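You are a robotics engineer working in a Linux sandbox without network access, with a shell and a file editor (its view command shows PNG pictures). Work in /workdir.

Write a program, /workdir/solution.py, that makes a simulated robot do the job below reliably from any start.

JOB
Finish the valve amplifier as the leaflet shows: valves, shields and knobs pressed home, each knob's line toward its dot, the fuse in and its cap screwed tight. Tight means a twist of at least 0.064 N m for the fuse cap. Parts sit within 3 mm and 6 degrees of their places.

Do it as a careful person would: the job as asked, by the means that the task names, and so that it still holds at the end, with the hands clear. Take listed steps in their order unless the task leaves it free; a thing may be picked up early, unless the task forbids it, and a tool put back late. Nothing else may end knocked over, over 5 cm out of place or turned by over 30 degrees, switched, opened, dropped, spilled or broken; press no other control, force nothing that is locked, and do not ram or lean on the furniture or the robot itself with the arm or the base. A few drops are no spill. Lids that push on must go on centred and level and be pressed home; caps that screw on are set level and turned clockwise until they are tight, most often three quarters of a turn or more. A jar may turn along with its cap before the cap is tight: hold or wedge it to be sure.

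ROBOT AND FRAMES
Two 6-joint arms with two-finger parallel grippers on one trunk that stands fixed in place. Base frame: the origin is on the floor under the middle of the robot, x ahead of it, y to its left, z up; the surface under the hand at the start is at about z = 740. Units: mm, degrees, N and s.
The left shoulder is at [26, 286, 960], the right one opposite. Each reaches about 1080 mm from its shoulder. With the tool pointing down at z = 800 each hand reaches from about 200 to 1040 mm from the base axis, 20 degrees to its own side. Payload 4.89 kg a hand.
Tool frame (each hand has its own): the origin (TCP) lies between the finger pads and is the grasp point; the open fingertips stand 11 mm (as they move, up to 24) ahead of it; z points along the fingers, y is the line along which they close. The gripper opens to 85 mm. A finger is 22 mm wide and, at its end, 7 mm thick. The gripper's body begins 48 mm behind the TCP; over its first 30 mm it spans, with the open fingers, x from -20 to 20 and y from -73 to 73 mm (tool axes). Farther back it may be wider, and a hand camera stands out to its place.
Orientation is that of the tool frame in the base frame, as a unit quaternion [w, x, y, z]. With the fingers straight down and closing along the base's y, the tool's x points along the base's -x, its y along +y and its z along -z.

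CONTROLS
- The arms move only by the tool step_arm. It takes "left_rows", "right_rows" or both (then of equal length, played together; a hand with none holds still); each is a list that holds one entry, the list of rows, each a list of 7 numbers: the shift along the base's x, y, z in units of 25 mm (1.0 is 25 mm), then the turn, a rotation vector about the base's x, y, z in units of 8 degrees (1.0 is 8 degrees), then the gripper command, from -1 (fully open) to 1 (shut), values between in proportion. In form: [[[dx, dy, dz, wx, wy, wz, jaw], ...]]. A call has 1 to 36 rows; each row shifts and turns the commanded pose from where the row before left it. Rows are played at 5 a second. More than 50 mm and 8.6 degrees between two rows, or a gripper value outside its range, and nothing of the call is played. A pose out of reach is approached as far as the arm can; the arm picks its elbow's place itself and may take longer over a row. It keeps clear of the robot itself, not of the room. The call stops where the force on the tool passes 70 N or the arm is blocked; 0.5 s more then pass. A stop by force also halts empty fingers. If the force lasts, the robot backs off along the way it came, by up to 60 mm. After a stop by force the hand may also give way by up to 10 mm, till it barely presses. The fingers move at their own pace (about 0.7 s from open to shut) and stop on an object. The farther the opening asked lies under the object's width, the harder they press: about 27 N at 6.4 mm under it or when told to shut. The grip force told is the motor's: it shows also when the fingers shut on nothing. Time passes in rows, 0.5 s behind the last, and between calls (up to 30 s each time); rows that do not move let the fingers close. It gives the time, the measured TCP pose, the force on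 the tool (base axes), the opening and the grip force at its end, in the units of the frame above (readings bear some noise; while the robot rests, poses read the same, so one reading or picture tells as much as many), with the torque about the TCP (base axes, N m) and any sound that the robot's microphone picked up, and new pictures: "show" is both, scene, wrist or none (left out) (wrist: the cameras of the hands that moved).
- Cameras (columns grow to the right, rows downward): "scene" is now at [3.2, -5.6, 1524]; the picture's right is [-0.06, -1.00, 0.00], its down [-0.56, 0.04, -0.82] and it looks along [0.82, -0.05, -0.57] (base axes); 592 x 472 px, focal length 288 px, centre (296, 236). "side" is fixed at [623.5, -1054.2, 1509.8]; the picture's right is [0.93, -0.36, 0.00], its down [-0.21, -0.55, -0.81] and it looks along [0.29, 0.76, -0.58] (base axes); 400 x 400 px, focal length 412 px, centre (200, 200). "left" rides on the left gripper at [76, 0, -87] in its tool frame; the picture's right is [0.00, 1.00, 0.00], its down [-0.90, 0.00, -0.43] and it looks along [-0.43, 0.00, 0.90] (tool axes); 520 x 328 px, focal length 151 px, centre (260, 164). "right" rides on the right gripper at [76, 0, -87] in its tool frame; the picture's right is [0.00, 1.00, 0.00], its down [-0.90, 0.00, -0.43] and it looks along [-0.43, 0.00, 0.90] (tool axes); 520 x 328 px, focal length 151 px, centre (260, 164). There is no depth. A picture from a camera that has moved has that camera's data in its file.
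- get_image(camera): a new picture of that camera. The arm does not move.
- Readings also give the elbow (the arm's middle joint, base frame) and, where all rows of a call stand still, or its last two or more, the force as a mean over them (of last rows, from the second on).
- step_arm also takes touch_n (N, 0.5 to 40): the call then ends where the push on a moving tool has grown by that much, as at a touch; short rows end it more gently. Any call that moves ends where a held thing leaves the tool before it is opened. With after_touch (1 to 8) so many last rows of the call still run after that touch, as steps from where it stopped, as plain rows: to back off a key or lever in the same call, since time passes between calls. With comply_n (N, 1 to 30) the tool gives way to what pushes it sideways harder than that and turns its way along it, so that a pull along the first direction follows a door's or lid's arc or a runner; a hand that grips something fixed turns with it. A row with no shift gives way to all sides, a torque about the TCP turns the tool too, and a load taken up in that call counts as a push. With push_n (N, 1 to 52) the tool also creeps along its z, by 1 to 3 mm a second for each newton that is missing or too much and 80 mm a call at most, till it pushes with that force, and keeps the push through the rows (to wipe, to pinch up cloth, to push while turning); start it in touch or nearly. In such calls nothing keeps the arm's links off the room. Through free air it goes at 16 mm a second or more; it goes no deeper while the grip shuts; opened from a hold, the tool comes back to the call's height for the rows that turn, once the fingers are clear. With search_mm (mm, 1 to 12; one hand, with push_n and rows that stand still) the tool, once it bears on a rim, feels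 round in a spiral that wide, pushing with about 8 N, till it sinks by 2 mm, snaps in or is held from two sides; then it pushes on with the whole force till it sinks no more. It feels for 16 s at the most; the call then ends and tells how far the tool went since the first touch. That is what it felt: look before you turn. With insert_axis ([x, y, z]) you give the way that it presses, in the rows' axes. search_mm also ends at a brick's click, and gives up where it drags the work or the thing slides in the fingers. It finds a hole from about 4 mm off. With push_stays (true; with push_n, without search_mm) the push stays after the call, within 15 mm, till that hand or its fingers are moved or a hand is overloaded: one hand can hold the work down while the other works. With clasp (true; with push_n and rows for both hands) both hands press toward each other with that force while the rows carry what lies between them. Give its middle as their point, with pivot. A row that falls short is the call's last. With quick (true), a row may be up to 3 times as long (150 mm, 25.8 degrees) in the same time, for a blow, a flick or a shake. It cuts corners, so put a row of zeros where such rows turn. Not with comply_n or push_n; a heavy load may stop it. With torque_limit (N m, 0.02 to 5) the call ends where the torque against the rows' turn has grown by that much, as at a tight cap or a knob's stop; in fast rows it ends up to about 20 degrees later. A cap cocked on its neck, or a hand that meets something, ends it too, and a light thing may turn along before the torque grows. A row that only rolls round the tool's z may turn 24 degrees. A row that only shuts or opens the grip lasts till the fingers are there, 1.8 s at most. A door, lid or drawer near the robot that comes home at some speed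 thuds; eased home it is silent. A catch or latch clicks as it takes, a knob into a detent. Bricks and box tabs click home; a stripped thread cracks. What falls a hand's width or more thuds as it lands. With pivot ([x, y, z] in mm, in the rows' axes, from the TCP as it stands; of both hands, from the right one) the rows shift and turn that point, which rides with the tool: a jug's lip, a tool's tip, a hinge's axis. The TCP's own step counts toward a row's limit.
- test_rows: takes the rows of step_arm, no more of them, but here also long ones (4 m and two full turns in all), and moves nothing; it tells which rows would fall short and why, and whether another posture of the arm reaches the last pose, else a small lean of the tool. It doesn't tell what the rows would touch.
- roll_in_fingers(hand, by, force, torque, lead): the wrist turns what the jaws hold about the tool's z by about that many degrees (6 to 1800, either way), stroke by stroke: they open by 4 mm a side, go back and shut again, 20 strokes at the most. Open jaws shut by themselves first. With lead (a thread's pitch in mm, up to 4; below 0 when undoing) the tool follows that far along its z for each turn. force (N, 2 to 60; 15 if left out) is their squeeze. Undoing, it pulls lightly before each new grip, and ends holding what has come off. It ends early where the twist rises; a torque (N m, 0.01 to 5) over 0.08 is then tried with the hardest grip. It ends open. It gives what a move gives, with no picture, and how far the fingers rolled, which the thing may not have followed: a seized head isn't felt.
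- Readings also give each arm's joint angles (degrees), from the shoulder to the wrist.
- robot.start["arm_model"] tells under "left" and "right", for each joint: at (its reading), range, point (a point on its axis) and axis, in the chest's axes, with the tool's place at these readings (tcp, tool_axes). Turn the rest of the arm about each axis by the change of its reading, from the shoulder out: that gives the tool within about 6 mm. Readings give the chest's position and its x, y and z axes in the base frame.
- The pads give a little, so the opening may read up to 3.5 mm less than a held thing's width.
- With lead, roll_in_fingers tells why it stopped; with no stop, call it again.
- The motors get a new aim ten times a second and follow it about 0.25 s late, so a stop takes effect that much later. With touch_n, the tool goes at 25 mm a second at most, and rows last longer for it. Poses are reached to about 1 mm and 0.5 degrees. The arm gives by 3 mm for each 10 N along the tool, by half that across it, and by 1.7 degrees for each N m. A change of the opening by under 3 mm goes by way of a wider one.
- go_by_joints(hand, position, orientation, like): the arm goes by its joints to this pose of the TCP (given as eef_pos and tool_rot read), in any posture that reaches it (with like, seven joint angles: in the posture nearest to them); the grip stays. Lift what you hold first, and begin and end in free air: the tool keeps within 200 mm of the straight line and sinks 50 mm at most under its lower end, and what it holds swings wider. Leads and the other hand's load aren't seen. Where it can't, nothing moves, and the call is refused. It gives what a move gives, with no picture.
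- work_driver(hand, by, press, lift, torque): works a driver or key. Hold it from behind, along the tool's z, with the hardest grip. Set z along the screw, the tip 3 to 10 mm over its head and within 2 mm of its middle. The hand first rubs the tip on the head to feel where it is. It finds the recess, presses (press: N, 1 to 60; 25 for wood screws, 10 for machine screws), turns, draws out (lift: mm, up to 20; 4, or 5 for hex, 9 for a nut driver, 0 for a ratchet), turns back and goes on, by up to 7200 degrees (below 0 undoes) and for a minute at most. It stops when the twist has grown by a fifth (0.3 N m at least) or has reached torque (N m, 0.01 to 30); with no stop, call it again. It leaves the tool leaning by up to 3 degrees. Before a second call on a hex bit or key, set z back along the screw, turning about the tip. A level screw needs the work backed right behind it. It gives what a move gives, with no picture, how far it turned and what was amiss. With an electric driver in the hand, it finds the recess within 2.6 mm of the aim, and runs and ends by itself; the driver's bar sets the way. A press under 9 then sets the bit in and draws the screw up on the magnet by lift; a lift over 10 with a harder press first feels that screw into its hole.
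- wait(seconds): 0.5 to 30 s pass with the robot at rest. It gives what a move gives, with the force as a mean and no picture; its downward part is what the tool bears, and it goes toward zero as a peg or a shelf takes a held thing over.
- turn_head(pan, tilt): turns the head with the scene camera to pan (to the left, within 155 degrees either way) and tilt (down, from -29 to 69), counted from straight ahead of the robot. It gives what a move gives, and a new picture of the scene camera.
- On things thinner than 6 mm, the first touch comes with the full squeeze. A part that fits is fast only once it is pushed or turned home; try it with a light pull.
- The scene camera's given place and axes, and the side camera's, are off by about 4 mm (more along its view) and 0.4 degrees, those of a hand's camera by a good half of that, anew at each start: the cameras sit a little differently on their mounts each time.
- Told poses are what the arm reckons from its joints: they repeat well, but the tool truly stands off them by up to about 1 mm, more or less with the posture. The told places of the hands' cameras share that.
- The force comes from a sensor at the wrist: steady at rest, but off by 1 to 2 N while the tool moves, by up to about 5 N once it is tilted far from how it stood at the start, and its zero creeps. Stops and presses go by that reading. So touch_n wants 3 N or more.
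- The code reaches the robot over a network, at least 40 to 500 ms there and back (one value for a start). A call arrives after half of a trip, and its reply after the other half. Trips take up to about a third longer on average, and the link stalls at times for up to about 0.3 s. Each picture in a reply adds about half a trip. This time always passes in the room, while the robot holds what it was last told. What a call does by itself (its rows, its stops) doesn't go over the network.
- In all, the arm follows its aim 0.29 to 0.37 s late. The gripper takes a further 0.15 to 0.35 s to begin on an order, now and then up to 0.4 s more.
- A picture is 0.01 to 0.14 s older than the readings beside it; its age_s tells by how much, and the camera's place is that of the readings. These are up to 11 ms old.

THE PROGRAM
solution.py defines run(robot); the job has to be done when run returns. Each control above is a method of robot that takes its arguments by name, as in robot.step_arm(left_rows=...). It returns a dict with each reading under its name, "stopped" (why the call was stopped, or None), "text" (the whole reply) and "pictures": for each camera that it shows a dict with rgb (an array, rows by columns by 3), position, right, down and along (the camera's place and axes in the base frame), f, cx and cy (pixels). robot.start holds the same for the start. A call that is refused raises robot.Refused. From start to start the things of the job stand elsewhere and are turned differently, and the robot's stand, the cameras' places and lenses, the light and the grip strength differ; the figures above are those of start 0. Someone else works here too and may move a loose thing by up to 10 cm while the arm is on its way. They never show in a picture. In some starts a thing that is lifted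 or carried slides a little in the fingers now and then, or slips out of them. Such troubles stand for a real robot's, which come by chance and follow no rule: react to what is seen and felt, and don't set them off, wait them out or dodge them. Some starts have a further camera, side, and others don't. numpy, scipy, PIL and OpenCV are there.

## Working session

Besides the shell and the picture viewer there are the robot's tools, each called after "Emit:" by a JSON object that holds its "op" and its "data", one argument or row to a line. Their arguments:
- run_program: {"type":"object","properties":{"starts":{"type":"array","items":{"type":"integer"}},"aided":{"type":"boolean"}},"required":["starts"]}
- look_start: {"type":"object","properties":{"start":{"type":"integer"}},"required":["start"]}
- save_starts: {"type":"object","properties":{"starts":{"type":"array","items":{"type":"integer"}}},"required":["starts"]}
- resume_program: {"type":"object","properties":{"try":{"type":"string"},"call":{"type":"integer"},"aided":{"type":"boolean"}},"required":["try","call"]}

Start 0 reads:
time: 0.0
left_eef_pos: [537.4, 158.3, 1085.9]
left_tool_rot: [0.0, 0.0, 1.0, -0.001]
left_ft_force: [0.0, 0.0, 0.0]
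left_ft_torque: [0.0, 0.0, 0.0]
left_opening: 85.1
left_finger_force: 0.1
left_joint angles: [14.5, 5.3, 0.0, 92.8, 98.1, 90.0, 14.4]
left_elbow: [97.1, 403.1, 1383.0]
right_eef_pos: [522.6, -203.3, 1047.3]
right_tool_rot: [0.0, 0.001, 1.0, 0.0]
right_ft_force: [0.0, 0.0, 0.0]
right_ft_torque: [0.0, 0.0, 0.0]
right_opening: 85.1
right_finger_force: 0.0
right_joint angles: [9.9, 1.7, 0.0, 102.4, 104.1, 90.0, 10.0]
right_elbow: [71.0, -411.1, 1385.1]
chest position: [-0.1, -0.1, 960.0]
chest axes: [[1.0, -0.0002, 0.0], [0.0002, 1.0, 0.0], [0.0, 0.0, 1.0]]
head pan, tilt: [-3.6, 34.4]
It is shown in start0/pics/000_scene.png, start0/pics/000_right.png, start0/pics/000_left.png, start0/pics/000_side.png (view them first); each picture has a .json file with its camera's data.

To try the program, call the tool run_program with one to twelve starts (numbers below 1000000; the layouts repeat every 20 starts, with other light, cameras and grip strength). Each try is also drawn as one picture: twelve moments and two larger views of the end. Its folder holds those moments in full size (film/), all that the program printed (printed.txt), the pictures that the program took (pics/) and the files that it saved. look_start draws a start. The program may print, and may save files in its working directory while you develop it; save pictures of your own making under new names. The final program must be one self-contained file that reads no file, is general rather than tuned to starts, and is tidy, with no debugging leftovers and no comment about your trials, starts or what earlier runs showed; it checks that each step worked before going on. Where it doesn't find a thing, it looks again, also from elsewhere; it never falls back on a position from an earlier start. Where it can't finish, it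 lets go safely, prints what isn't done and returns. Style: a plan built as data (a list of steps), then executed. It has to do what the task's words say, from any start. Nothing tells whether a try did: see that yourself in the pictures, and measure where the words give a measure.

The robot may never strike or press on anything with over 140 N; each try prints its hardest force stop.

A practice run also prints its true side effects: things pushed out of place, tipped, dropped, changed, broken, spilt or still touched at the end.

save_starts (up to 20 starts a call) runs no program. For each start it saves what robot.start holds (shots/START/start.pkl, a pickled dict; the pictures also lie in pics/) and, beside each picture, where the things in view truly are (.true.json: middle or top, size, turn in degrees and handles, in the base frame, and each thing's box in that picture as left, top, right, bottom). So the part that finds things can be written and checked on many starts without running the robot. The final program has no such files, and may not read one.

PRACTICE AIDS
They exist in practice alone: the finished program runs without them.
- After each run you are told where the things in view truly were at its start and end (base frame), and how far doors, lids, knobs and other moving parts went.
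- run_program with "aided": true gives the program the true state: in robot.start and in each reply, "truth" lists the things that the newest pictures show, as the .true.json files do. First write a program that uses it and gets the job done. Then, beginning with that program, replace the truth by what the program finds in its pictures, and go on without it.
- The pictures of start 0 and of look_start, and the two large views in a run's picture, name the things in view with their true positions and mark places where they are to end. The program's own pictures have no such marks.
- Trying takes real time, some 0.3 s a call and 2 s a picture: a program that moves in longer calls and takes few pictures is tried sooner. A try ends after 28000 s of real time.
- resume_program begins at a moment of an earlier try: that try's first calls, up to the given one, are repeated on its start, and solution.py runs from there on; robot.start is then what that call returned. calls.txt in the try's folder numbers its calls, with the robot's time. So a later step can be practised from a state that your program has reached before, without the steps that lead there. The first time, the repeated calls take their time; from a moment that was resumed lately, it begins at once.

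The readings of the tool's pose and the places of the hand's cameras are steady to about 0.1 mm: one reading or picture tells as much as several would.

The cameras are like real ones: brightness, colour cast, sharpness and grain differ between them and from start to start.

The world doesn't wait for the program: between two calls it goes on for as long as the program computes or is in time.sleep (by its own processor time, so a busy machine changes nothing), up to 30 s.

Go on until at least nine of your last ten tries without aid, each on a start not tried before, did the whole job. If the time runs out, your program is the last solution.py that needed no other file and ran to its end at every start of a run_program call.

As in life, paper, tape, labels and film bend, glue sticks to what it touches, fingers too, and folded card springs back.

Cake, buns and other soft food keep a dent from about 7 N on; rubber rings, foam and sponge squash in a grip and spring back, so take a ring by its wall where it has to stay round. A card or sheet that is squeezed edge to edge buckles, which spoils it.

```bash
cd /workdir; ls -laR . | head -100; nproc; free -g; python3 -c "import numpy, scipy, cv2, PIL; print(numpy.__version__, scipy.__version__, cv2.__version__, PIL.__version__)"
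```

```text
.:
total 16
drwxr-xr-x  4 agent agent 4096 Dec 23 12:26 .
drwxr-xr-x 22 root  root  4096 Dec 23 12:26 ..
drwxr-xr-x  2 agent agent 4096 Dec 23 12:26 pics
drwxr-xr-x  3 agent agent 4096 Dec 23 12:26 start0

./pics:
total 8
drwxr-xr-x 2 agent agent 4096 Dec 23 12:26 .
drwxr-xr-x 4 agent agent 4096 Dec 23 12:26 ..

./start0:
total 12
drwxr-xr-x 3 agent agent 4096 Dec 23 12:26 .
drwxr-xr-x 4 agent agent 4096 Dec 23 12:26 ..
drwxr-xr-x 2 agent agent 4096 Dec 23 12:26 pics

./start0/pics:
total 1264
drwxr-xr-x 2 agent agent   4096 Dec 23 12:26 .
drwxr-xr-x 3 agent agent   4096 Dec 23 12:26 ..
-rw-r--r-- 1 agent agent    195 Jan  1  1970 000_left.json
-rw-r--r-- 1 agent agent 262070 Jan  1  1970 000_left.png
-rw-r--r-- 1 agent agent    195 Jan  1  1970 000_right.json
-rw-r--r-- 1 agent agent 260785 Jan  1  1970 000_right.png
-rw-r--r-- 1 agent agent    190 Jan  1  1970 000_scene.json
-rw-r--r-- 1 agent agent 456312 Jan  1  1970 000_scene.png
-rw-r--r-- 1 agent agent    197 Jan  1  1970 000_side.json
-rw-r--r-- 1 agent agent 283085 Jan  1  1970 000_side.png
2
               total        used        free      shared  buff/cache   available
Mem:               3           0           3           0           0           3
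Swap:              0           0           0
2.3.5 1.16.1 4.12.0 12.3.0
```

View /workdir/start0/pics/000_scene.png

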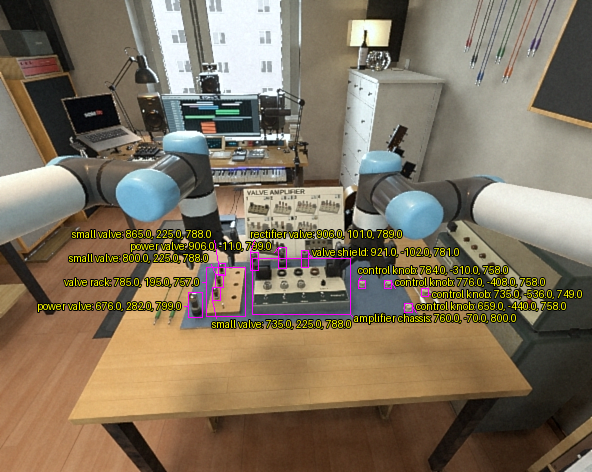

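View /workdir/start0/pics/000_right.png

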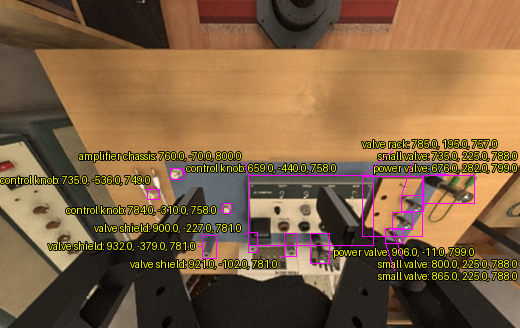

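View /workdir/start0/pics/000_left.png

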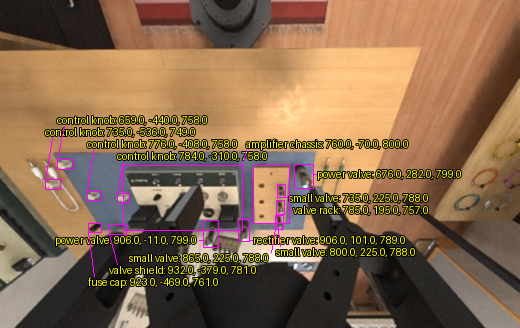

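View /workdir/start0/pics/000_side.png

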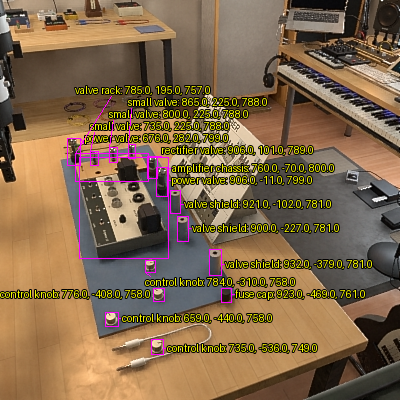

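Emit:
{"op": "save_starts", "data": {
  "starts": [0,1,2,3,4,5,6,7,8,9,10,11,12,13,14,15,16,17,18,19]
}}

```text
shots/0: start.pkl, pics/000_scene.true.json, pics/000_right.true.json, pics/000_left.true.json, pics/000_side.true.json
shots/1: start.pkl, pics/000_scene.true.json, pics/000_right.true.json, pics/000_left.true.json, pics/000_side.true.json
shots/2: start.pkl, pics/000_scene.true.json, pics/000_right.true.json, pics/000_left.true.json, pics/000_side.true.json
shots/3: start.pkl, pics/000_scene.true.json, pics/000_right.true.json, pics/000_left.true.json, pics/000_side.true.json
shots/4: start.pkl, pics/000_scene.true.json, pics/000_right.true.json, pics/000_left.true.json, pics/000_side.true.json
shots/5: start.pkl, pics/000_scene.true.json, pics/000_right.true.json, pics/000_left.true.json, pics/000_side.true.json
shots/6: start.pkl, pics/000_scene.true.json, pics/000_right.true.json, pics/000_left.true.json, pics/000_side.true.json
shots/7: start.pkl, pics/000_scene.true.json, pics/000_right.true.json, pics/000_left.true.json, pics/000_side.true.json
shots/8: start.pkl, pics/000_scene.true.json, pics/000_right.true.json, pics/000_left.true.json, pics/000_side.true.json
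shots/9: start.pkl, pics/000_scene.true.json, pics/000_right.true.json, pics/000_left.true.json, pics/000_side.true.json
shots/10: start.pkl, pics/000_scene.true.json, pics/000_right.true.json, pics/000_left.true.json, pics/000_side.true.json
shots/11: start.pkl, pics/000_scene.true.json, pics/000_right.true.json, pics/000_left.true.json, pics/000_side.true.json
shots/12: start.pkl, pics/000_scene.true.json, pics/000_right.true.json, pics/000_left.true.json, pics/000_side.true.json
shots/13: start.pkl, pics/000_scene.true.json, pics/000_right.true.json, pics/000_left.true.json, pics/000_side.true.json
shots/14: start.pkl, pics/000_scene.true.json, pics/000_right.true.json, pics/000_left.true.json, pics/000_side.true.json
shots/15: start.pkl, pics/000_scene.true.json, pics/000_right.true.json, pics/000_left.true.json, pics/000_side.true.json
shots/16: start.pkl, pics/000_scene.true.json, pics/000_right.true.json, pics/000_left.true.json, pics/000_side.true.json
shots/17: start.pkl, pics/000_scene.true.json, pics/000_right.true.json, pics/000_left.true.json, pics/000_side.true.json
shots/18: start.pkl, pics/000_scene.true.json, pics/000_right.true.json, pics/000_left.true.json, pics/000_side.true.json
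shots/19: start.pkl, pics/000_scene.true.json, pics/000_right.true.json, pics/000_left.true.json, pics/000_side.true.json
```

```bash
cd /workdir; cat start0/pics/*.json; which gcc g++ cc; pip list 2>/dev/null
```

```text
{"position": [462.1, 158.6, 1172.0], "right": [0.0012, 1.0, -0.0009], "down": [0.9021, -0.0006, 0.4314], "along": [0.4314, -0.0013, -0.9021], "f": 151.0, "cx": 260.0, "cy": 164.0, "age_s": 0.032}{"position": [447.6, -203.5, 1134.0], "right": [0.0024, 1.0, 0.0003], "down": [0.9022, -0.0023, 0.4312], "along": [0.4312, -0.0008, -0.9022], "f": 151.0, "cx": 260.0, "cy": 164.0, "age_s": 0.029}{"position": [3.2, -5.6, 1524.0], "right": [-0.0631, -0.998, 0.0], "down": [-0.564, 0.0356, -0.825], "along": [0.8234, -0.052, -0.5651], "f": 288.2, "cx": 296.0, "cy": 236.0, "age_s": 0.055}{"position": [623.5, -1054.2, 1509.8], "right": [0.9338, -0.3579, 0.0], "down": [-0.209, -0.5452, -0.8118], "along": [0.2905, 0.7581, -0.5839], "f": 412.0, "cx": 200.0, "cy": 200.0, "age_s": 0.043}which: no gcc in (/usr/local/sbin:/usr/local/bin:/usr/sbin:/usr/bin:/sbin:/bin)
which: no g++ in (/usr/local/sbin:/usr/local/bin:/usr/sbin:/usr/bin:/sbin:/bin)
which: no cc in (/usr/local/sbin:/usr/local/bin:/usr/sbin:/usr/bin:/sbin:/bin)
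```

```bash
cd /workdir; ls shots/0 shots/0/pics; cat shots/0/pics/000_scene.true.json; echo; cat shots/0/pics/000_side.true.json; echo; python3 -c "
import pickle
d=pickle.load(open('shots/0/start.pkl','rb'))
for k,v in d.items():
    if k!='pictures': print(k, v)
for k,v in d['pictures'].items(): print(k, {a:(b if a!='rgb' else b.shape) for a,b in v.items()})
"
```

```text
shots/0:
pics
start.pkl

shots/0/pics:
000_left.json
000_left.png
000_left.true.json
000_right.json
000_right.png
000_right.true.json
000_scene.json
000_scene.png
000_scene.true.json
000_side.json
000_side.png
000_side.true.json
{"time_s": 0.0, "things": [{"name": "power valve", "centre": [676.0, 282.0, 799.0], "size": [32.0, 32.0, 100.0], "yaw": 83.0, "tilt": 0, "foot_top_z": [749.0, 849.0], "box": [188, 292, 202, 317]}, {"name": "power valve", "centre": [906.0, -11.0, 799.0], "size": [32.0, 32.0, 100.0], "yaw": 127.0, "tilt": 0, "foot_top_z": [749.0, 849.0], "box": [278, 247, 286, 268]}, {"name": "rectifier valve", "centre": [906.0, 101.0, 789.0], "size": [32.0, 32.0, 80.0], "yaw": -60.0, "tilt": 0, "foot_top_z": [749.0, 829.0], "box": [250, 252, 258, 270]}, {"name": "small valve", "centre": [735.0, 225.0, 788.0], "size": [21.0, 21.0, 58.0], "yaw": -90.0, "tilt": 0, "foot_top_z": [759.0, 817.0], "box": [212, 287, 220, 300]}, {"name": "small valve", "centre": [800.0, 225.0, 788.0], "size": [21.0, 21.0, 58.0], "yaw": -90.0, "tilt": 0, "foot_top_z": [759.0, 817.0], "box": [215, 274, 223, 287]}, {"name": "small valve", "centre": [865.0, 225.0, 788.0], "size": [21.0, 21.0, 58.0], "yaw": -90.0, "tilt": 0, "foot_top_z": [759.0, 817.0], "box": [218, 263, 225, 275]}, {"name": "valve shield", "centre": [921.0, -102.0, 781.0], "size": [29.0, 29.0, 64.0], "yaw": -124.0, "tilt": 0, "foot_top_z": [749.0, 812.0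], "box": [301, 250, 308, 267]}, {"name": "valve shield", "centre": [900.0, -227.0, 781.0], "size": [29.0, 29.0, 64.0], "yaw": 43.0, "tilt": 0, "foot_top_z": [749.0, 812.0]}, {"name": "valve shield", "centre": [932.0, -379.0, 781.0], "size": [29.0, 29.0, 64.0], "yaw": -180.0, "tilt": 0, "foot_top_z": [749.0, 812.0]}, {"name": "fuse cap", "centre": [923.0, -469.0, 761.0], "size": [23.0, 23.0, 25.0], "yaw": -142.0, "tilt": 0, "foot_top_z": [749.0, 774.0]}, {"name": "control knob", "centre": [784.0, -310.0, 758.0], "size": [26.0, 26.0, 19.0], "yaw": -102.0, "tilt": 0, "foot_top_z": [749.0, 768.0], "box": [358, 280, 365, 288]}, {"name": "control knob", "centre": [776.0, -408.0, 758.0], "size": [26.0, 26.0, 19.0], "yaw": 26.0, "tilt": 0, "foot_top_z": [749.0, 768.0], "box": [384, 280, 391, 288]}, {"name": "control knob", "centre": [735.0, -536.0, 749.0], "size": [26.0, 26.0, 19.0], "yaw": -103.0, "tilt": 0, "foot_top_z": [740.0, 759.0], "box": [421, 288, 428, 296]}, {"name": "control knob", "centre": [659.0, -440.0, 758.0], "size": [26.0, 26.0, 19.0], "yaw": 16.0, "tilt": 0, "foot_top_z": [749.0, 768.0], "box": [404, 303, 412, 312]}, {"name": "amplifier chassis", "centre": [760.0, -70.0, 800.0], "size": [330.0, 190.0, 102.0], "yaw": -90.0, "tilt": 0, "foot_top_z": [749.0, 851.0], "box": [252, 258, 350, 314]}, {"name": "valve rack", "centre": [785.0, 195.0, 757.0], "size": [110.0, 230.0, 17.0], "yaw": -90.0, "tilt": 0, "foot_top_z": [749.0, 766.0], "box": [206, 267, 245, 316]}]}
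{"time_s": 0.0, "things": [{"name": "power valve", "centre": [676.0, 282.0, 799.0], "size": [32.0, 32.0, 100.0], "yaw": 83.0, "tilt": 0, "foot_top_z": [749.0, 849.0], "box": [67, 138, 80, 165]}, {"name": "power valve", "centre": [906.0, -11.0, 799.0], "size": [32.0, 32.0, 100.0], "yaw": 127.0, "tilt": 0, "foot_top_z": [749.0, 849.0], "box": [156, 167, 167, 196]}, {"name": "rectifier valve", "centre": [906.0, 101.0, 789.0], "size": [32.0, 32.0, 80.0], "yaw": -60.0, "tilt": 0, "foot_top_z": [749.0, 829.0], "box": [147, 156, 157, 178]}, {"name": "small valve", "centre": [735.0, 225.0, 788.0], "size": [21.0, 21.0, 58.0], "yaw": -90.0, "tilt": 0, "foot_top_z": [759.0, 817.0], "box": [90, 151, 98, 165]}, {"name": "small valve", "centre": [800.0, 225.0, 788.0], "size": [21.0, 21.0, 58.0], "yaw": -90.0, "tilt": 0, "foot_top_z": [759.0, 817.0], "box": [109, 147, 117, 162]}, {"name": "small valve", "centre": [865.0, 225.0, 788.0], "size": [21.0, 21.0, 58.0], "yaw": -90.0, "tilt": 0, "foot_top_z": [759.0, 817.0], "box": [128, 144, 135, 158]}, {"name": "valve shield", "centre": [921.0, -102.0, 781.0], "size": [29.0, 29.0, 64.0], "yaw": -124.0, "tilt": 0, "foot_top_z": [749.0, 812.0], "box": [170, 190, 180, 213]}, {"name": "valve shield", "centre": [900.0, -227.0, 781.0], "size": [29.0, 29.0, 64.0], "yaw": 43.0, "tilt": 0, "foot_top_z": [749.0, 812.0], "box": [177, 216, 188, 241]}, {"name": "valve shield", "centre": [932.0, -379.0, 781.0], "size": [29.0, 29.0, 64.0], "yaw": -180.0, "tilt": 0, "foot_top_z": [749.0, 812.0], "box": [209, 249, 221, 275]}, {"name": "fuse cap", "centre": [923.0, -469.0, 761.0], "size": [23.0, 23.0, 25.0], "yaw": -142.0, "tilt": 0, "foot_top_z": [749.0, 774.0], "box": [221, 288, 231, 302]}, {"name": "control knob", "centre": [784.0, -310.0, 758.0], "size":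 [26.0, 26.0, 19.0], "yaw": -102.0, "tilt": 0, "foot_top_z": [749.0, 768.0], "box": [145, 260, 155, 272]}, {"name": "control knob", "centre": [776.0, -408.0, 758.0], "size": [26.0, 26.0, 19.0], "yaw": 26.0, "tilt": 0, "foot_top_z": [749.0, 768.0], "box": [153, 288, 164, 301]}, {"name": "control knob", "centre": [735.0, -536.0, 749.0], "size": [26.0, 26.0, 19.0], "yaw": -103.0, "tilt": 0, "foot_top_z": [740.0, 759.0], "box": [151, 339, 163, 354]}, {"name": "control knob", "centre": [659.0, -440.0, 758.0], "size": [26.0, 26.0, 19.0], "yaw": 16.0, "tilt": 0, "foot_top_z": [749.0, 768.0], "box": [105, 312, 118, 326]}, {"name": "amplifier chassis", "centre": [760.0, -70.0, 800.0], "size": [330.0, 190.0, 102.0], "yaw": -90.0, "tilt": 0, "foot_top_z": [749.0, 851.0], "box": [79, 157, 168, 258]}, {"name": "valve rack", "centre": [785.0, 195.0, 757.0], "size": [110.0, 230.0, 17.0], "yaw": -90.0, "tilt": 0, "foot_top_z": [749.0, 766.0], "box": [75, 153, 148, 181]}]}
stopped None
text time: 0.0
left_eef_pos: [537.4, 158.3, 1085.9]
left_tool_rot: [0.0, 0.0, 1.0, -0.001]
left_ft_force: [0.0, 0.0, 0.0]
left_ft_torque: [0.0, 0.0, 0.0]
left_opening: 85.1
left_finger_force: 0.1
left_joint angles: [14.5, 5.3, 0.0, 92.8, 98.1, 90.0, 14.4]
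left_elbow: [97.1, 403.1, 1383.0]
right_eef_pos: [522.6, -203.3, 1047.3]
right_tool_rot: [0.0, 0.001, 1.0, 0.0]
right_ft_force: [0.0, 0.0, 0.0]
right_ft_torque: [0.0, 0.0, 0.0]
right_opening: 85.1
right_finger_force: 0.0
right_joint angles: [9.9, 1.7, 0.0, 102.4, 104.1, 90.0, 10.0]
right_elbow: [71.0, -411.1, 1385.1]
chest position: [-0.1, -0.1, 960.0]
chest axes: [[1.0, -0.0002, 0.0], [0.0002, 1.0, 0.0], [0.0, 0.0, 1.0]]
head pan, tilt: [-3.6, 34.4]
time 0.0
left_eef_pos [537.4, 158.3, 1085.9]
left_tool_rot [0.0, 0.0, 1.0, -0.001]
left_ft_force [0.0, 0.0, 0.0]
left_ft_torque [0.0, 0.0, 0.0]
left_opening 85.1
left_finger_force 0.1
left_joint angles [14.5, 5.3, 0.0, 92.8, 98.1, 90.0, 14.4]
left_elbow [97.1, 403.1, 1383.0]
right_eef_pos [522.6, -203.3, 1047.3]
right_tool_rot [0.0, 0.001, 1.0, 0.0]
right_ft_force [0.0, 0.0, 0.0]
right_ft_torque [0.0, 0.0, 0.0]
right_opening 85.1
right_finger_force 0.0
right_joint angles [9.9, 1.7, 0.0, 102.4, 104.1, 90.0, 10.0]
right_elbow [71.0, -411.1, 1385.1]
chest position [-0.1, -0.1, 960.0]
chest axes [[1.0, -0.0002, 0.0], [0.0002, 1.0, 0.0], [0.0, 0.0, 1.0]]
head pan, tilt [-3.6, 34.4]
arm_model {'left': {'at': [14.45, 5.34, 0.0, 92.78, 98.14, 89.95, 14.43], 'range': [[-170.0, 170.0], [-95.0, 112.0], [0.0, 0.0], [2.0, 164.0], [-66.0, 273.0], [-170.0, 170.0], [-175.0, 175.0]], 'point': [[60.0, 420.0, 0.0], [25.6, 286.4, 0.0], [25.6, 286.4, 0.0], [96.6, 403.3, 423.2], [472.4, 306.5, 367.8], [440.7, 183.5, 367.8], [537.5, 158.4, 267.8]], 'axis': [[0.0, 0.0, -1.0], [0.2496, 0.9683, 0.0], [0.0, 0.0, 0.0], [0.2496, 0.9683, 0.0], [-0.2496, -0.9683, 0.0], [0.9683, -0.2496, 0.0003], [-0.0001, 0.0009, 1.0]], 'slides': [False, False, False, False, False, False, False], 'tcp': [537.5, 158.3, 125.8], 'tool_axes': [[-1.0, 0.0004, -0.0001], [0.0004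, 1.0, -0.0009], [0.0001, -0.0009, -1.0]]}, 'right': {'at': [9.88, 1.71, 0.0, 102.39, 104.12, 89.98, 9.96], 'range': [[-170.0, 170.0], [-95.0, 112.0], [0.0, 0.0], [2.0, 164.0], [-66.0, 273.0], [-170.0, 170.0], [-175.0, 175.0]], 'point': [[60.0, -420.0, 0.0], [36.3, -284.0, 0.0], [36.3, -284.0, 0.0], [71.3, -410.9, 424.8], [445.9, -345.7, 329.3], [424.1, -220.6, 329.3], [522.6, -203.4, 229.3]], 'axis': [[0.0, 0.0, 1.0], [-0.1716, 0.9852, 0.0], [0.0, 0.0, 0.0], [-0.1716, 0.9852, 0.0], [0.1716, -0.9852, 0.0], [-0.9852, -0.1716, -0.0002], [0.0002, 0.0003, -1.0]], 'slides': [False, False, False, False, False, False, False], 'tcp': [522.6, -203.3, 87.2], 'tool_axes': [[-1.0, 0.0014, -0.0002], [0.0014, 1.0, 0.0003], [0.0002, 0.0003, -1.0]]}}
scene {'position': array([   3.2,   -5.6, 1524. ]), 'right': array([-0.0631, -0.998 ,  0.    ]), 'down': array([-0.564 ,  0.0356, -0.825 ]), 'along': array([ 0.8234, -0.052 , -0.5651]), 'f': 288.2, 'cx': 296.0, 'cy': 236.0, 'age_s': 0.055, 'rgb': (472, 592, 3)}
right {'position': array([ 447.6, -203.5, 1134. ]), 'right': array([2.4e-03, 1.0e+00, 3.0e-04]), 'down': array([ 0.9022, -0.0023,  0.4312]), 'along': array([ 4.312e-01, -8.000e-04, -9.022e-01]), 'f': 151.0, 'cx': 260.0, 'cy': 164.0, 'age_s': 0.029, 'rgb': (328, 520, 3)}
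left {'position': array([ 462.1,  158.6, 1172. ]), 'right': array([ 1.2e-03,  1.0e+00, -9.0e-04]), 'down': array([ 9.021e-01, -6.000e-04,  4.314e-01]), 'along': array([ 0.4314, -0.0013, -0.9021]), 'f': 151.0, 'cx': 260.0, 'cy': 164.0, 'age_s': 0.032, 'rgb': (328, 520, 3)}
side {'position': array([  623.5, -1054.2,  1509.8]), 'right': array([ 0.9338, -0.3579,  0.    ]), 'down': array([-0.209 , -0.5452, -0.8118]), 'along': array([ 0.2905,  0.7581, -0.5839]), 'f': 412.0, 'cx': 200.0, 'cy': 200.0, 'age_s': 0.043, 'rgb': (400, 400, 3)}
```

```bash
cd /workdir; mkdir -p tools v; cat > tools/summ.py <<'E'
import json,glob,pickle
for s in range(20):
    th={}
    for f in glob.glob(f'shots/{s}/pics/*.true.json'):
        for t in json.load(open(f))['things']:
            th[(t['name'],tuple(t['centre']))]=t
    d=pickle.load(open(f'shots/{s}/start.pkl','rb'))
    print('==',s,list(d['pictures']),d['left_eef_pos'],d['right_eef_pos'],d['head pan, tilt'],d['chest position'],d['pictures']['left']['f'],d['pictures']['right']['f'],d['pictures']['scene']['f'])
    for k in sorted(th):
        t=th[k]; print('   ',t['name'],t['centre'],t['size'],t['yaw'],t['tilt'],t['foot_top_z'],{a:b for a,b in t.items() if a not in('name','centre','size','yaw','tilt','foot_top_z','box')} or '')
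E
python3 tools/summ.py > v/summ.txt; head -150 v/summ.txt; grep -E "==|chassis|rack" v/summ.txt
```

```text
== 0 ['scene', 'right', 'left', 'side'] [537.4, 158.3, 1085.9] [522.6, -203.3, 1047.3] [-3.6, 34.4] [-0.1, -0.1, 960.0] 151.0 151.0 288.2
    amplifier chassis [760.0, -70.0, 800.0] [330.0, 190.0, 102.0] -90.0 0 [749.0, 851.0] 
    control knob [659.0, -440.0, 758.0] [26.0, 26.0, 19.0] 16.0 0 [749.0, 768.0] 
    control knob [735.0, -536.0, 749.0] [26.0, 26.0, 19.0] -103.0 0 [740.0, 759.0] 
    control knob [776.0, -408.0, 758.0] [26.0, 26.0, 19.0] 26.0 0 [749.0, 768.0] 
    control knob [784.0, -310.0, 758.0] [26.0, 26.0, 19.0] -102.0 0 [749.0, 768.0] 
    fuse cap [923.0, -469.0, 761.0] [23.0, 23.0, 25.0] -142.0 0 [749.0, 774.0] 
    power valve [676.0, 282.0, 799.0] [32.0, 32.0, 100.0] 83.0 0 [749.0, 849.0] 
    power valve [906.0, -11.0, 799.0] [32.0, 32.0, 100.0] 127.0 0 [749.0, 849.0] 
    rectifier valve [906.0, 101.0, 789.0] [32.0, 32.0, 80.0] -60.0 0 [749.0, 829.0] 
    small valve [735.0, 225.0, 788.0] [21.0, 21.0, 58.0] -90.0 0 [759.0, 817.0] 
    small valve [800.0, 225.0, 788.0] [21.0, 21.0, 58.0] -90.0 0 [759.0, 817.0] 
    small valve [865.0, 225.0, 788.0] [21.0, 21.0, 58.0] -90.0 0 [759.0, 817.0] 
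    valve rack [785.0, 195.0, 757.0] [110.0, 230.0, 17.0] -90.0 0 [749.0, 766.0] 
    valve shield [900.0, -227.0, 781.0] [29.0, 29.0, 64.0] 43.0 0 [749.0, 812.0] 
    valve shield [921.0, -102.0, 781.0] [29.0, 29.0, 64.0] -124.0 0 [749.0, 812.0] 
    valve shield [932.0, -379.0, 781.0] [29.0, 29.0, 64.0] -180.0 0 [749.0, 812.0] 
== 0 ['scene', 'right', 'left', 'side'] [537.4, 158.3, 1085.9] [522.6, -203.3, 1047.3] [-3.6, 34.4] [-0.1, -0.1, 960.0] 151.0 151.0 288.2
    amplifier chassis [760.0, -70.0, 800.0] [330.0, 190.0, 102.0] -90.0 0 [749.0, 851.0] 
    valve rack [785.0, 195.0, 757.0] [110.0, 230.0, 17.0] -90.0 0 [749.0, 766.0] Traceback (most recent call last):
  File "/workdir/tools/summ.py", line 8, in <module>
    print('==',s,list(d['pictures']),d['left_eef_pos'],d['right_eef_pos'],d['head pan, tilt'],d['chest position'],d['pictures']['left']['f'],d['pictures']['right']['f'],d['pictures']['scene']['f'])
                                                                          ~^^^^^^^^^^^^^^^^^^
KeyError: 'head pan, tilt'
```

```bash
cd /workdir; python3 -c "
import pickle,cv2,numpy as np
ims=[]
for s in range(20):
    d=pickle.load(open(f'shots/{s}/start.pkl','rb'))
    ims.append(d['pictures']['scene']['rgb'][:,:,::-1])
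print(set(i.shape for i in ims))
im=ims[0][170:350,140:460]
cv2.imwrite('v/a.png',cv2.resize(im,None,fx=4,fy=4,interpolation=cv2.INTER_CUBIC))
c=[cv2.resize(i[150:380,100:500],None,fx=1.2,fy=1.2,interpolation=cv2.INTER_CUBIC) for i in ims]
cv2.imwrite('v/b.png',np.vstack([np.hstack(c[i*4:i*4+4]) for i in range(5)]))
"
```

```text
{(472, 592, 3)}
```

```bash
cd /workdir; sed -i "s/,d\['head pan, tilt'\]/,d.get('head pan, tilt')/; s/d\['chest position'\]/d.get('chest position')/" tools/summ.py; python3 tools/summ.py > v/summ.txt; sed -n 18,90p v/summ.txt; grep -E "==|chassis|rack" v/summ.txt; python3 -c "
import pickle
print(pickle.load(open('shots/1/start.pkl','rb'))['text'])"
```

```text
== 1 ['scene', 'right', 'left', 'side'] [488.7, 358.2, 1112.5] [558.1, -51.8, 1061.7] None [-0.0, -0.1, 960.0] 151.0 151.0 477.0
    amplifier chassis [660.0, 80.0, 800.0] [330.0, 190.0, 102.0] -90.0 0 [749.0, 851.0] 
    amplifier project board [690.0, 80.0, 744.0] [800.0, 330.0, 9.0] -90.0 0 [740.0, 749.0] 
    control knob [540.0, -116.0, 758.0] [26.0, 26.0, 19.0] 166.0 0 [749.0, 768.0] 
    control knob [654.0, -270.0, 758.0] [26.0, 26.0, 19.0] -74.0 0 [749.0, 768.0] 
    control knob [791.0, -12.0, 758.0] [26.0, 26.0, 19.0] 113.0 0 [749.0, 768.0] 
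    control knob [804.0, 100.0, 758.0] [26.0, 26.0, 19.0] 88.0 0 [749.0, 768.0] 
    fuse cap [584.0, -307.0, 761.0] [23.0, 23.0, 25.0] 13.0 0 [749.0, 774.0] 
    power valve [494.0, 398.0, 761.0] [32.0, 32.0, 100.0] -87.0 98 [735.0, 786.0] 
    power valve [514.0, 324.0, 790.0] [32.0, 32.0, 100.0] -99.0 0 [740.0, 840.0] 
    rectifier valve [577.0, 451.0, 789.0] [32.0, 32.0, 80.0] 77.0 0 [749.0, 829.0] 
    small valve [635.0, 375.0, 788.0] [21.0, 21.0, 58.0] -90.0 0 [759.0, 817.0] 
    small valve [700.0, 375.0, 788.0] [21.0, 21.0, 58.0] -90.0 0 [759.0, 817.0] 
    small valve [765.0, 375.0, 788.0] [21.0, 21.0, 58.0] -90.0 0 [759.0, 817.0] 
    valve shield [537.0, -55.0, 781.0] [29.0, 29.0, 64.0] 177.0 0 [749.0, 812.0] 
    valve shield [599.0, -131.0, 781.0] [29.0, 29.0, 64.0] 53.0 0 [749.0, 812.0] 
    valve shield [788.0, -160.0, 781.0] [29.0, 29.0, 64.0] 19.0 0 [749.0, 812.0] 
== 2 ['scene', 'right', 'left', 'side'] [598.8, 408.8, 1019.5] [551.5, -97.7, 1065.9] [1.2, 44.3] [0.1, -0.0, 959.9] 151.0 151.0 253.3
    amplifier chassis [760.0, 80.0, 800.0] [330.0, 190.0, 102.0] -90.0 0 [749.0, 851.0] 
    control knob [586.0, -36.0, 749.0] [26.0, 26.0, 19.0] 73.0 0 [740.0, 759.0] 
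    control knob [909.0, -202.0, 758.0] [26.0, 26.0, 19.0] 49.0 0 [749.0, 768.0] 
    control knob [916.0, -311.0, 758.0] [26.0, 26.0, 19.0] 147.0 0 [749.0, 768.0] 
    control knob [935.0, -154.0, 758.0] [26.0, 26.0, 19.0] -104.0 0 [749.0, 768.0] 
    fuse cap [735.0, -242.0, 761.0] [23.0, 23.0, 25.0] -95.0 0 [749.0, 774.0] 
    power valve [832.0, 444.0, 799.0] [32.0, 32.0, 100.0] 46.0 0 [749.0, 849.0] 
    power valve [929.0, 142.0, 799.0] [32.0, 32.0, 100.0] 176.0 0 [749.0, 849.0] 
    rectifier valve [606.0, 109.0, 780.0] [32.0, 32.0, 80.0] -109.0 0 [740.0, 820.0] 
    small valve [735.0, 375.0, 788.0] [21.0, 21.0, 58.0] -90.0 0 [759.0, 817.0] 
    small valve [800.0, 375.0, 788.0] [21.0, 21.0, 58.0] -90.0 0 [759.0, 817.0] 
    small valve [865.0, 375.0, 788.0] [21.0, 21.0, 58.0] -90.0 0 [759.0, 817.0] 
    valve rack [785.0, 345.0, 757.0] [110.0, 230.0, 17.0] -90.0 0 [749.0, 766.0] 
    valve shield [607.0, -363.0, 772.0] [29.0, 29.0, 64.0] 139.0 0 [740.0, 803.0] 
    valve shield [760.0, -118.0, 781.0] [29.0, 29.0, 64.0] -35.0 0 [749.0, 812.0] 
    valve shield [830.0, -311.0, 781.0] [29.0, 29.0, 64.0] 165.0 0 [749.0, 812.0] 
== 3 ['scene', 'right', 'left', 'side'] [621.3, 280.0, 1042.7] [572.8, -189.8, 1074.1] None [0.1, 0.1, 960.2] 151.0 151.0 488.2
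    amplifier chassis [710.0, -70.0, 800.0] [330.0, 190.0, 102.0] -90.0 0 [749.0, 851.0] 
    control knob [547.0, -157.0, 752.0] [26.0, 26.0, 19.0] -91.0 98 [735.0, 769.0] 
    control knob [840.0, -25.0, 758.0] [26.0, 26.0, 19.0] -112.0 0 [749.0, 768.0] 
    control knob [847.0, -160.0, 758.0] [26.0, 26.0, 19.0] -167.0 0 [749.0, 768.0] 
    control knob [860.0, -346.0, 758.0] [26.0, 26.0, 19.0] -62.0 0 [749.0, 768.0] 
    fuse cap [558.0, -107.0, 752.0] [23.0, 23.0, 25.0] 19.0 0 [740.0, 765.0] 
    power valve [931.0, 211.0, 761.0] [32.0, 32.0, 100.0] 110.0 99 [733.0, 789.0] 
    power valve [975.0, 177.0, 755.0] [32.0, 32.0, 100.0] -95.0 91 [736.0, 775.0] 
    rectifier valve [563.0, 97.0, 780.0] [32.0, 32.0, 80.0] 55.0 0 [740.0, 820.0] 
    small valve [685.0, 225.0, 788.0] [21.0, 21.0, 58.0] -90.0 0 [759.0, 817.0] 
    small valve [750.0, 225.0, 788.0] [21.0, 21.0, 58.0] -90.0 0 [759.0, 817.0] 
    small valve [815.0, 225.0, 788.0] [21.0, 21.0, 58.0] -90.0 0 [759.0, 817.0] 
    valve rack [735.0, 195.0, 757.0] [110.0, 230.0, 17.0] -90.0 0 [749.0, 766.0] 
    valve shield [613.0, -369.0, 781.0] [29.0, 29.0, 64.0] 60.0 0 [749.0, 812.0] 
    valve shield [722.0, -415.0, 781.0] [29.0, 29.0, 64.0] 132.0 0 [749.0, 812.0] 
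    valve shield [866.0, -245.0, 781.0] [29.0, 29.0, 64.0] -179.0 0 [749.0, 812.0] 
== 4 ['scene', 'right', 'left', 'side'] [518.2, 330.0, 1065.5] [545.1, -130.1, 1024.5] [-2.8, 46.1] [-0.2, -0.2, 960.0] 151.0 151.0 276.4
    amplifier chassis [760.0, 30.0, 800.0] [330.0, 190.0, 102.0] -90.0 0 [749.0, 851.0] 
    amplifier project board [790.0, 30.0, 744.0] [800.0, 330.0, 9.0] -90.0 0 [740.0, 749.0] 
    control knob [658.0, -400.0, 755.0] [26.0, 26.0, 19.0] -170.0 35 [738.0, 772.0] 
    control knob [699.0, -333.0, 758.0] [26.0, 26.0, 19.0] -84.0 0 [749.0, 768.0] 
    control knob [822.0, -234.0, 758.0] [26.0, 26.0, 19.0] 87.0 0 [749.0, 768.0] 
    control knob [916.0, -264.0, 758.0] [26.0, 26.0, 19.0] 62.0 0 [749.0, 768.0] 
    fuse cap [790.0, -349.0, 761.0] [23.0, 23.0, 25.0] 10.0 0 [749.0, 774.0] 
    power valve [770.0, 209.0, 798.0] [32.0, 32.0, 100.0] 101.0 24 [744.0, 851.0] 
    power valve [891.0, 44.0, 799.0] [32.0, 32.0, 100.0] -9.0 0 [749.0, 849.0] 
    rectifier valve [568.0, 268.0, 755.0] [32.0, 32.0, 80.0] 84.0 91 [736.0, 775.0] 
    small valve [735.0, 325.0, 788.0] [21.0, 21.0, 58.0] -90.0 0 [759.0, 817.0] 
    small valve [800.0, 325.0, 788.0] [21.0, 21.0, 58.0] -90.0 0 [759.0, 817.0] 
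    small valve [865.0, 325.0, 788.0] [21.0, 21.0, 58.0] -90.0 0 [759.0, 817.0] 
    valve shield [571.0, -222.0, 754.0] [29.0, 29.0, 64.0] -89.0 90 [736.0, 772.0] 
    valve shield [916.0, 119.0, 781.0] [29.0, 29.0, 64.0] 148.0 0 [749.0, 812.0] 
    valve shield [945.0, -211.0, 781.0] [29.0, 29.0, 64.0] -21.0 0 [749.0, 812.0] 
== 5 ['scene', 'right', 'left', 'side'] [502.0, 337.7, 1055.2] [542.7, -138.4, 1054.8] [10.5, 47.9] [-0.2, -0.1, 960.0] 151.0 151.0 244.7
    amplifier chassis [660.0, 80.0, 800.0] [330.0, 190.0, 102.0] -90.0 0 [749.0, 851.0] 
    control knob [552.0, -120.0, 758.0] [26.0, 26.0, 19.0] -5.0 0 [749.0, 768.0] 
    control knob [693.0, -141.0, 758.0] [26.0, 26.0, 19.0] 65.0 0 [749.0, 768.0] 
    control knob [715.0, -272.0, 758.0] [26.0, 26.0, 19.0] 92.0 0 [749.0, 768.0] 
== 0 ['scene', 'right', 'left', 'side'] [537.4, 158.3, 1085.9] [522.6, -203.3, 1047.3] [-3.6, 34.4] [-0.1, -0.1, 960.0] 151.0 151.0 288.2
    amplifier chassis [760.0, -70.0, 800.0] [330.0, 190.0, 102.0] -90.0 0 [749.0, 851.0] 
    valve rack [785.0, 195.0, 757.0] [110.0, 230.0, 17.0] -90.0 0 [749.0, 766.0] 
== 1 ['scene', 'right', 'left', 'side'] [488.7, 358.2, 1112.5] [558.1, -51.8, 1061.7] None [-0.0, -0.1, 960.0] 151.0 151.0 477.0
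    amplifier chassis [660.0, 80.0, 800.0] [330.0, 190.0, 102.0] -90.0 0 [749.0, 851.0] 
== 2 ['scene', 'right', 'left', 'side'] [598.8, 408.8, 1019.5] [551.5, -97.7, 1065.9] [1.2, 44.3] [0.1, -0.0, 959.9] 151.0 151.0 253.3
    amplifier chassis [760.0, 80.0, 800.0] [330.0, 190.0, 102.0] -90.0 0 [749.0, 851.0] 
    valve rack [785.0, 345.0, 757.0] [110.0, 230.0, 17.0] -90.0 0 [749.0, 766.0] 
== 3 ['scene', 'right', 'left', 'side'] [621.3, 280.0, 1042.7] [572.8, -189.8, 1074.1] None [0.1, 0.1, 960.2] 151.0 151.0 488.2
    amplifier chassis [710.0, -70.0, 800.0] [330.0, 190.0, 102.0] -90.0 0 [749.0, 851.0] 
    valve rack [735.0, 195.0, 757.0] [110.0, 230.0, 17.0] -90.0 0 [749.0, 766.0] 
== 4 ['scene', 'right', 'left', 'side'] [518.2, 330.0, 1065.5] [545.1, -130.1, 1024.5] [-2.8, 46.1] [-0.2, -0.2, 960.0] 151.0 151.0 276.4
    amplifier chassis [760.0, 30.0, 800.0] [330.0, 190.0, 102.0] -90.0 0 [749.0, 851.0] 
== 5 ['scene', 'right', 'left', 'side'] [502.0, 337.7, 1055.2] [542.7, -138.4, 1054.8] [10.5, 47.9] [-0.2, -0.1, 960.0] 151.0 151.0 244.7
    amplifier chassis [660.0, 80.0, 800.0] [330.0, 190.0, 102.0] -90.0 0 [749.0, 851.0] 
    valve rack [685.0, 345.0, 757.0] [110.0, 230.0, 17.0] -90.0 0 [749.0, 766.0] 
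== 6 ['scene', 'right', 'left', 'side'] [579.3, 288.6, 1079.9] [548.1, -231.9, 1044.6] None [0.1, -0.0, 960.1] 151.0 151.0 504.5
    valve rack [715.0, -145.0, 757.0] [110.0, 230.0, 17.0] 90.0 0 [749.0, 766.0] 
== 7 ['scene', 'right', 'left', 'side'] [528.1, 333.5, 1116.6] [525.8, -192.6, 1085.4] None [-0.1, 0.0, 960.0] 151.0 151.0 528.4
    valve rack [785.0, 345.0, 757.0] [110.0, 230.0, 17.0] -90.0 0 [749.0, 766.0] 
== 8 ['scene', 'right', 'left', 'side'] [545.2, 127.8, 1012.4] [547.2, -275.9, 1052.3] None [-0.1, -0.0, 960.0] 151.0 151.0 408.4
    amplifier chassis [660.0, -70.0, 800.0] [330.0, 190.0, 102.0] -90.0 0 [749.0, 851.0] 
    valve rack [685.0, 195.0, 757.0] [110.0, 230.0, 17.0] -90.0 0 [749.0, 766.0] 
== 9 ['scene', 'right', 'left', 'side'] [629.0, 297.8, 1018.0] [556.3, -217.5, 1035.1] [3.7, 44.2] [0.0, 0.0, 960.0] 151.0 151.0 266.0
    amplifier chassis [760.0, 80.0, 800.0] [330.0, 190.0, 102.0] -90.0 0 [749.0, 851.0] 
    valve rack [785.0, 345.0, 757.0] [110.0, 230.0, 17.0] -90.0 0 [749.0, 766.0] 
== 10 ['scene', 'right', 'left', 'side'] [603.2, 241.6, 1120.4] [508.7, -234.8, 1111.5] None [0.1, 0.0, 960.2] 151.0 151.0 556.0
    amplifier chassis [610.0, -70.0, 800.0] [330.0, 190.0, 102.0] -90.0 0 [749.0, 851.0] 
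    valve rack [635.0, 195.0, 757.0] [110.0, 230.0, 17.0] -90.0 0 [749.0, 766.0] 
== 11 ['scene', 'right', 'left', 'side'] [560.1, 357.3, 1063.0] [595.3, -206.7, 1059.8] [-6.3, 50.9] [-0.1, -0.1, 960.0] 151.0 151.0 256.7
    amplifier chassis [610.0, -20.0, 800.0] [330.0, 190.0, 102.0] -90.0 0 [749.0, 851.0] 
    valve rack [635.0, 245.0, 757.0] [110.0, 230.0, 17.0] -90.0 0 [749.0, 766.0] 
== 12 ['scene', 'right', 'left', 'side'] [504.2, 245.6, 1073.8] [633.2, -250.5, 1020.2] [-2.1, 45.6] [-0.0, 0.1, 960.0] 151.0 151.0 264.0
    amplifier chassis [760.0, -20.0, 800.0] [330.0, 190.0, 102.0] -90.0 0 [749.0, 851.0] 
    valve rack [785.0, 245.0, 757.0] [110.0, 230.0, 17.0] -90.0 0 [749.0, 766.0] 
== 13 ['scene', 'right', 'left', 'side'] [649.6, 297.8, 1019.4] [556.7, -254.4, 1117.6] [3.1, 46.7] [0.1, 0.1, 960.2] 151.0 151.0 259.7
    amplifier chassis [710.0, 30.0, 800.0] [330.0, 190.0, 102.0] -90.0 0 [749.0, 851.0] 
    valve rack [735.0, 295.0, 757.0] [110.0, 230.0, 17.0] -90.0 0 [749.0, 766.0] 
== 14 ['scene', 'right', 'left', 'side'] [510.0, 232.1, 1074.1] [545.6, -128.7, 1058.5] None [-0.0, -0.0, 959.9] 151.0 151.0 518.7
    amplifier chassis [710.0, 30.0, 800.0] [330.0, 190.0, 102.0] -90.0 0 [749.0, 851.0] 
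    valve rack [735.0, 295.0, 757.0] [110.0, 230.0, 17.0] -90.0 0 [749.0, 766.0] 
== 15 ['scene', 'right', 'left', 'side'] [496.8, 423.2, 1094.3] [559.2, -38.5, 1085.5] None [-0.1, -0.2, 959.9] 151.0 151.0 398.9
    amplifier chassis [660.0, 80.0, 800.0] [330.0, 190.0, 102.0] -90.0 0 [749.0, 851.0] 
== 16 ['scene', 'right', 'left', 'side'] [657.1, 317.5, 1037.3] [623.7, -290.3, 1100.6] [-0.2, 49.5] [-0.2, 0.0, 960.1] 151.0 151.0 257.2
    amplifier chassis [710.0, -20.0, 800.0] [330.0, 190.0, 102.0] -90.0 0 [749.0, 851.0] 
    valve rack [735.0, 245.0, 757.0] [110.0, 230.0, 17.0] -90.0 0 [749.0, 766.0] 
== 17 ['scene', 'right', 'left', 'side'] [551.7, 391.0, 1111.8] [545.4, -126.9, 1018.9] [-2.2, 45.7] [-0.1, -0.1, 960.0] 151.0 151.0 240.1
    amplifier chassis [710.0, 80.0, 800.0] [330.0, 190.0, 102.0] -90.0 0 [749.0, 851.0] 
== 18 ['scene', 'right', 'left', 'side'] [624.2, 242.3, 1092.4] [639.5, -276.7, 1056.3] [-4.0, 48.0] [0.0, -0.0, 960.1] 151.0 151.0 233.6
    valve rack [635.0, 245.0, 757.0] [110.0, 230.0, 17.0] -90.0 0 [749.0, 766.0] 
== 19 ['scene', 'right', 'left', 'side'] [640.7, 453.6, 1057.4] [539.9, -152.9, 1075.2] [12.4, 50.2] [-0.2, 0.1, 960.0] 151.0 151.0 282.1
    amplifier chassis [710.0, 80.0, 800.0] [330.0, 190.0, 102.0] -90.0 0 [749.0, 851.0] 
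    valve rack [735.0, 344.0, 757.0] [110.0, 230.0, 17.0] -89.0 0 [749.0, 766.0] 
time: 0.0
left_eef_pos: [488.7, 358.2, 1112.5]
left_tool_rot: [-0.001, 0.0, 1.0, 0.0]
left_ft_force: [0.0, 0.0, 0.0]
left_ft_torque: [0.0, 0.0, 0.0]
left_opening: 85.1
left_finger_force: 0.1
left_joint angles: [-9.8, -10.7, 0.0, 104.1, 93.2, 90.0, -9.8]
left_elbow: [-16.0, 399.9, 1378.1]
right_eef_pos: [558.1, -51.8, 1061.7]
right_tool_rot: [0.0, 0.0, 1.0, 0.0]
right_ft_force: [0.0, 0.0, 0.0]
right_ft_torque: [0.0, 0.0, 0.0]
right_opening: 85.1
right_finger_force: 0.0
right_joint angles: [24.0, 16.1, 0.0, 83.3, 99.5, 90.0, 24.0]
right_elbow: [165.0, -365.9, 1367.9]
chest position: [-0.0, -0.1, 960.0]
chest axes: [[1.0, -0.0002, 0.0], [0.0002, 1.0, 0.0], [0.0, 0.0, 1.0]]
```

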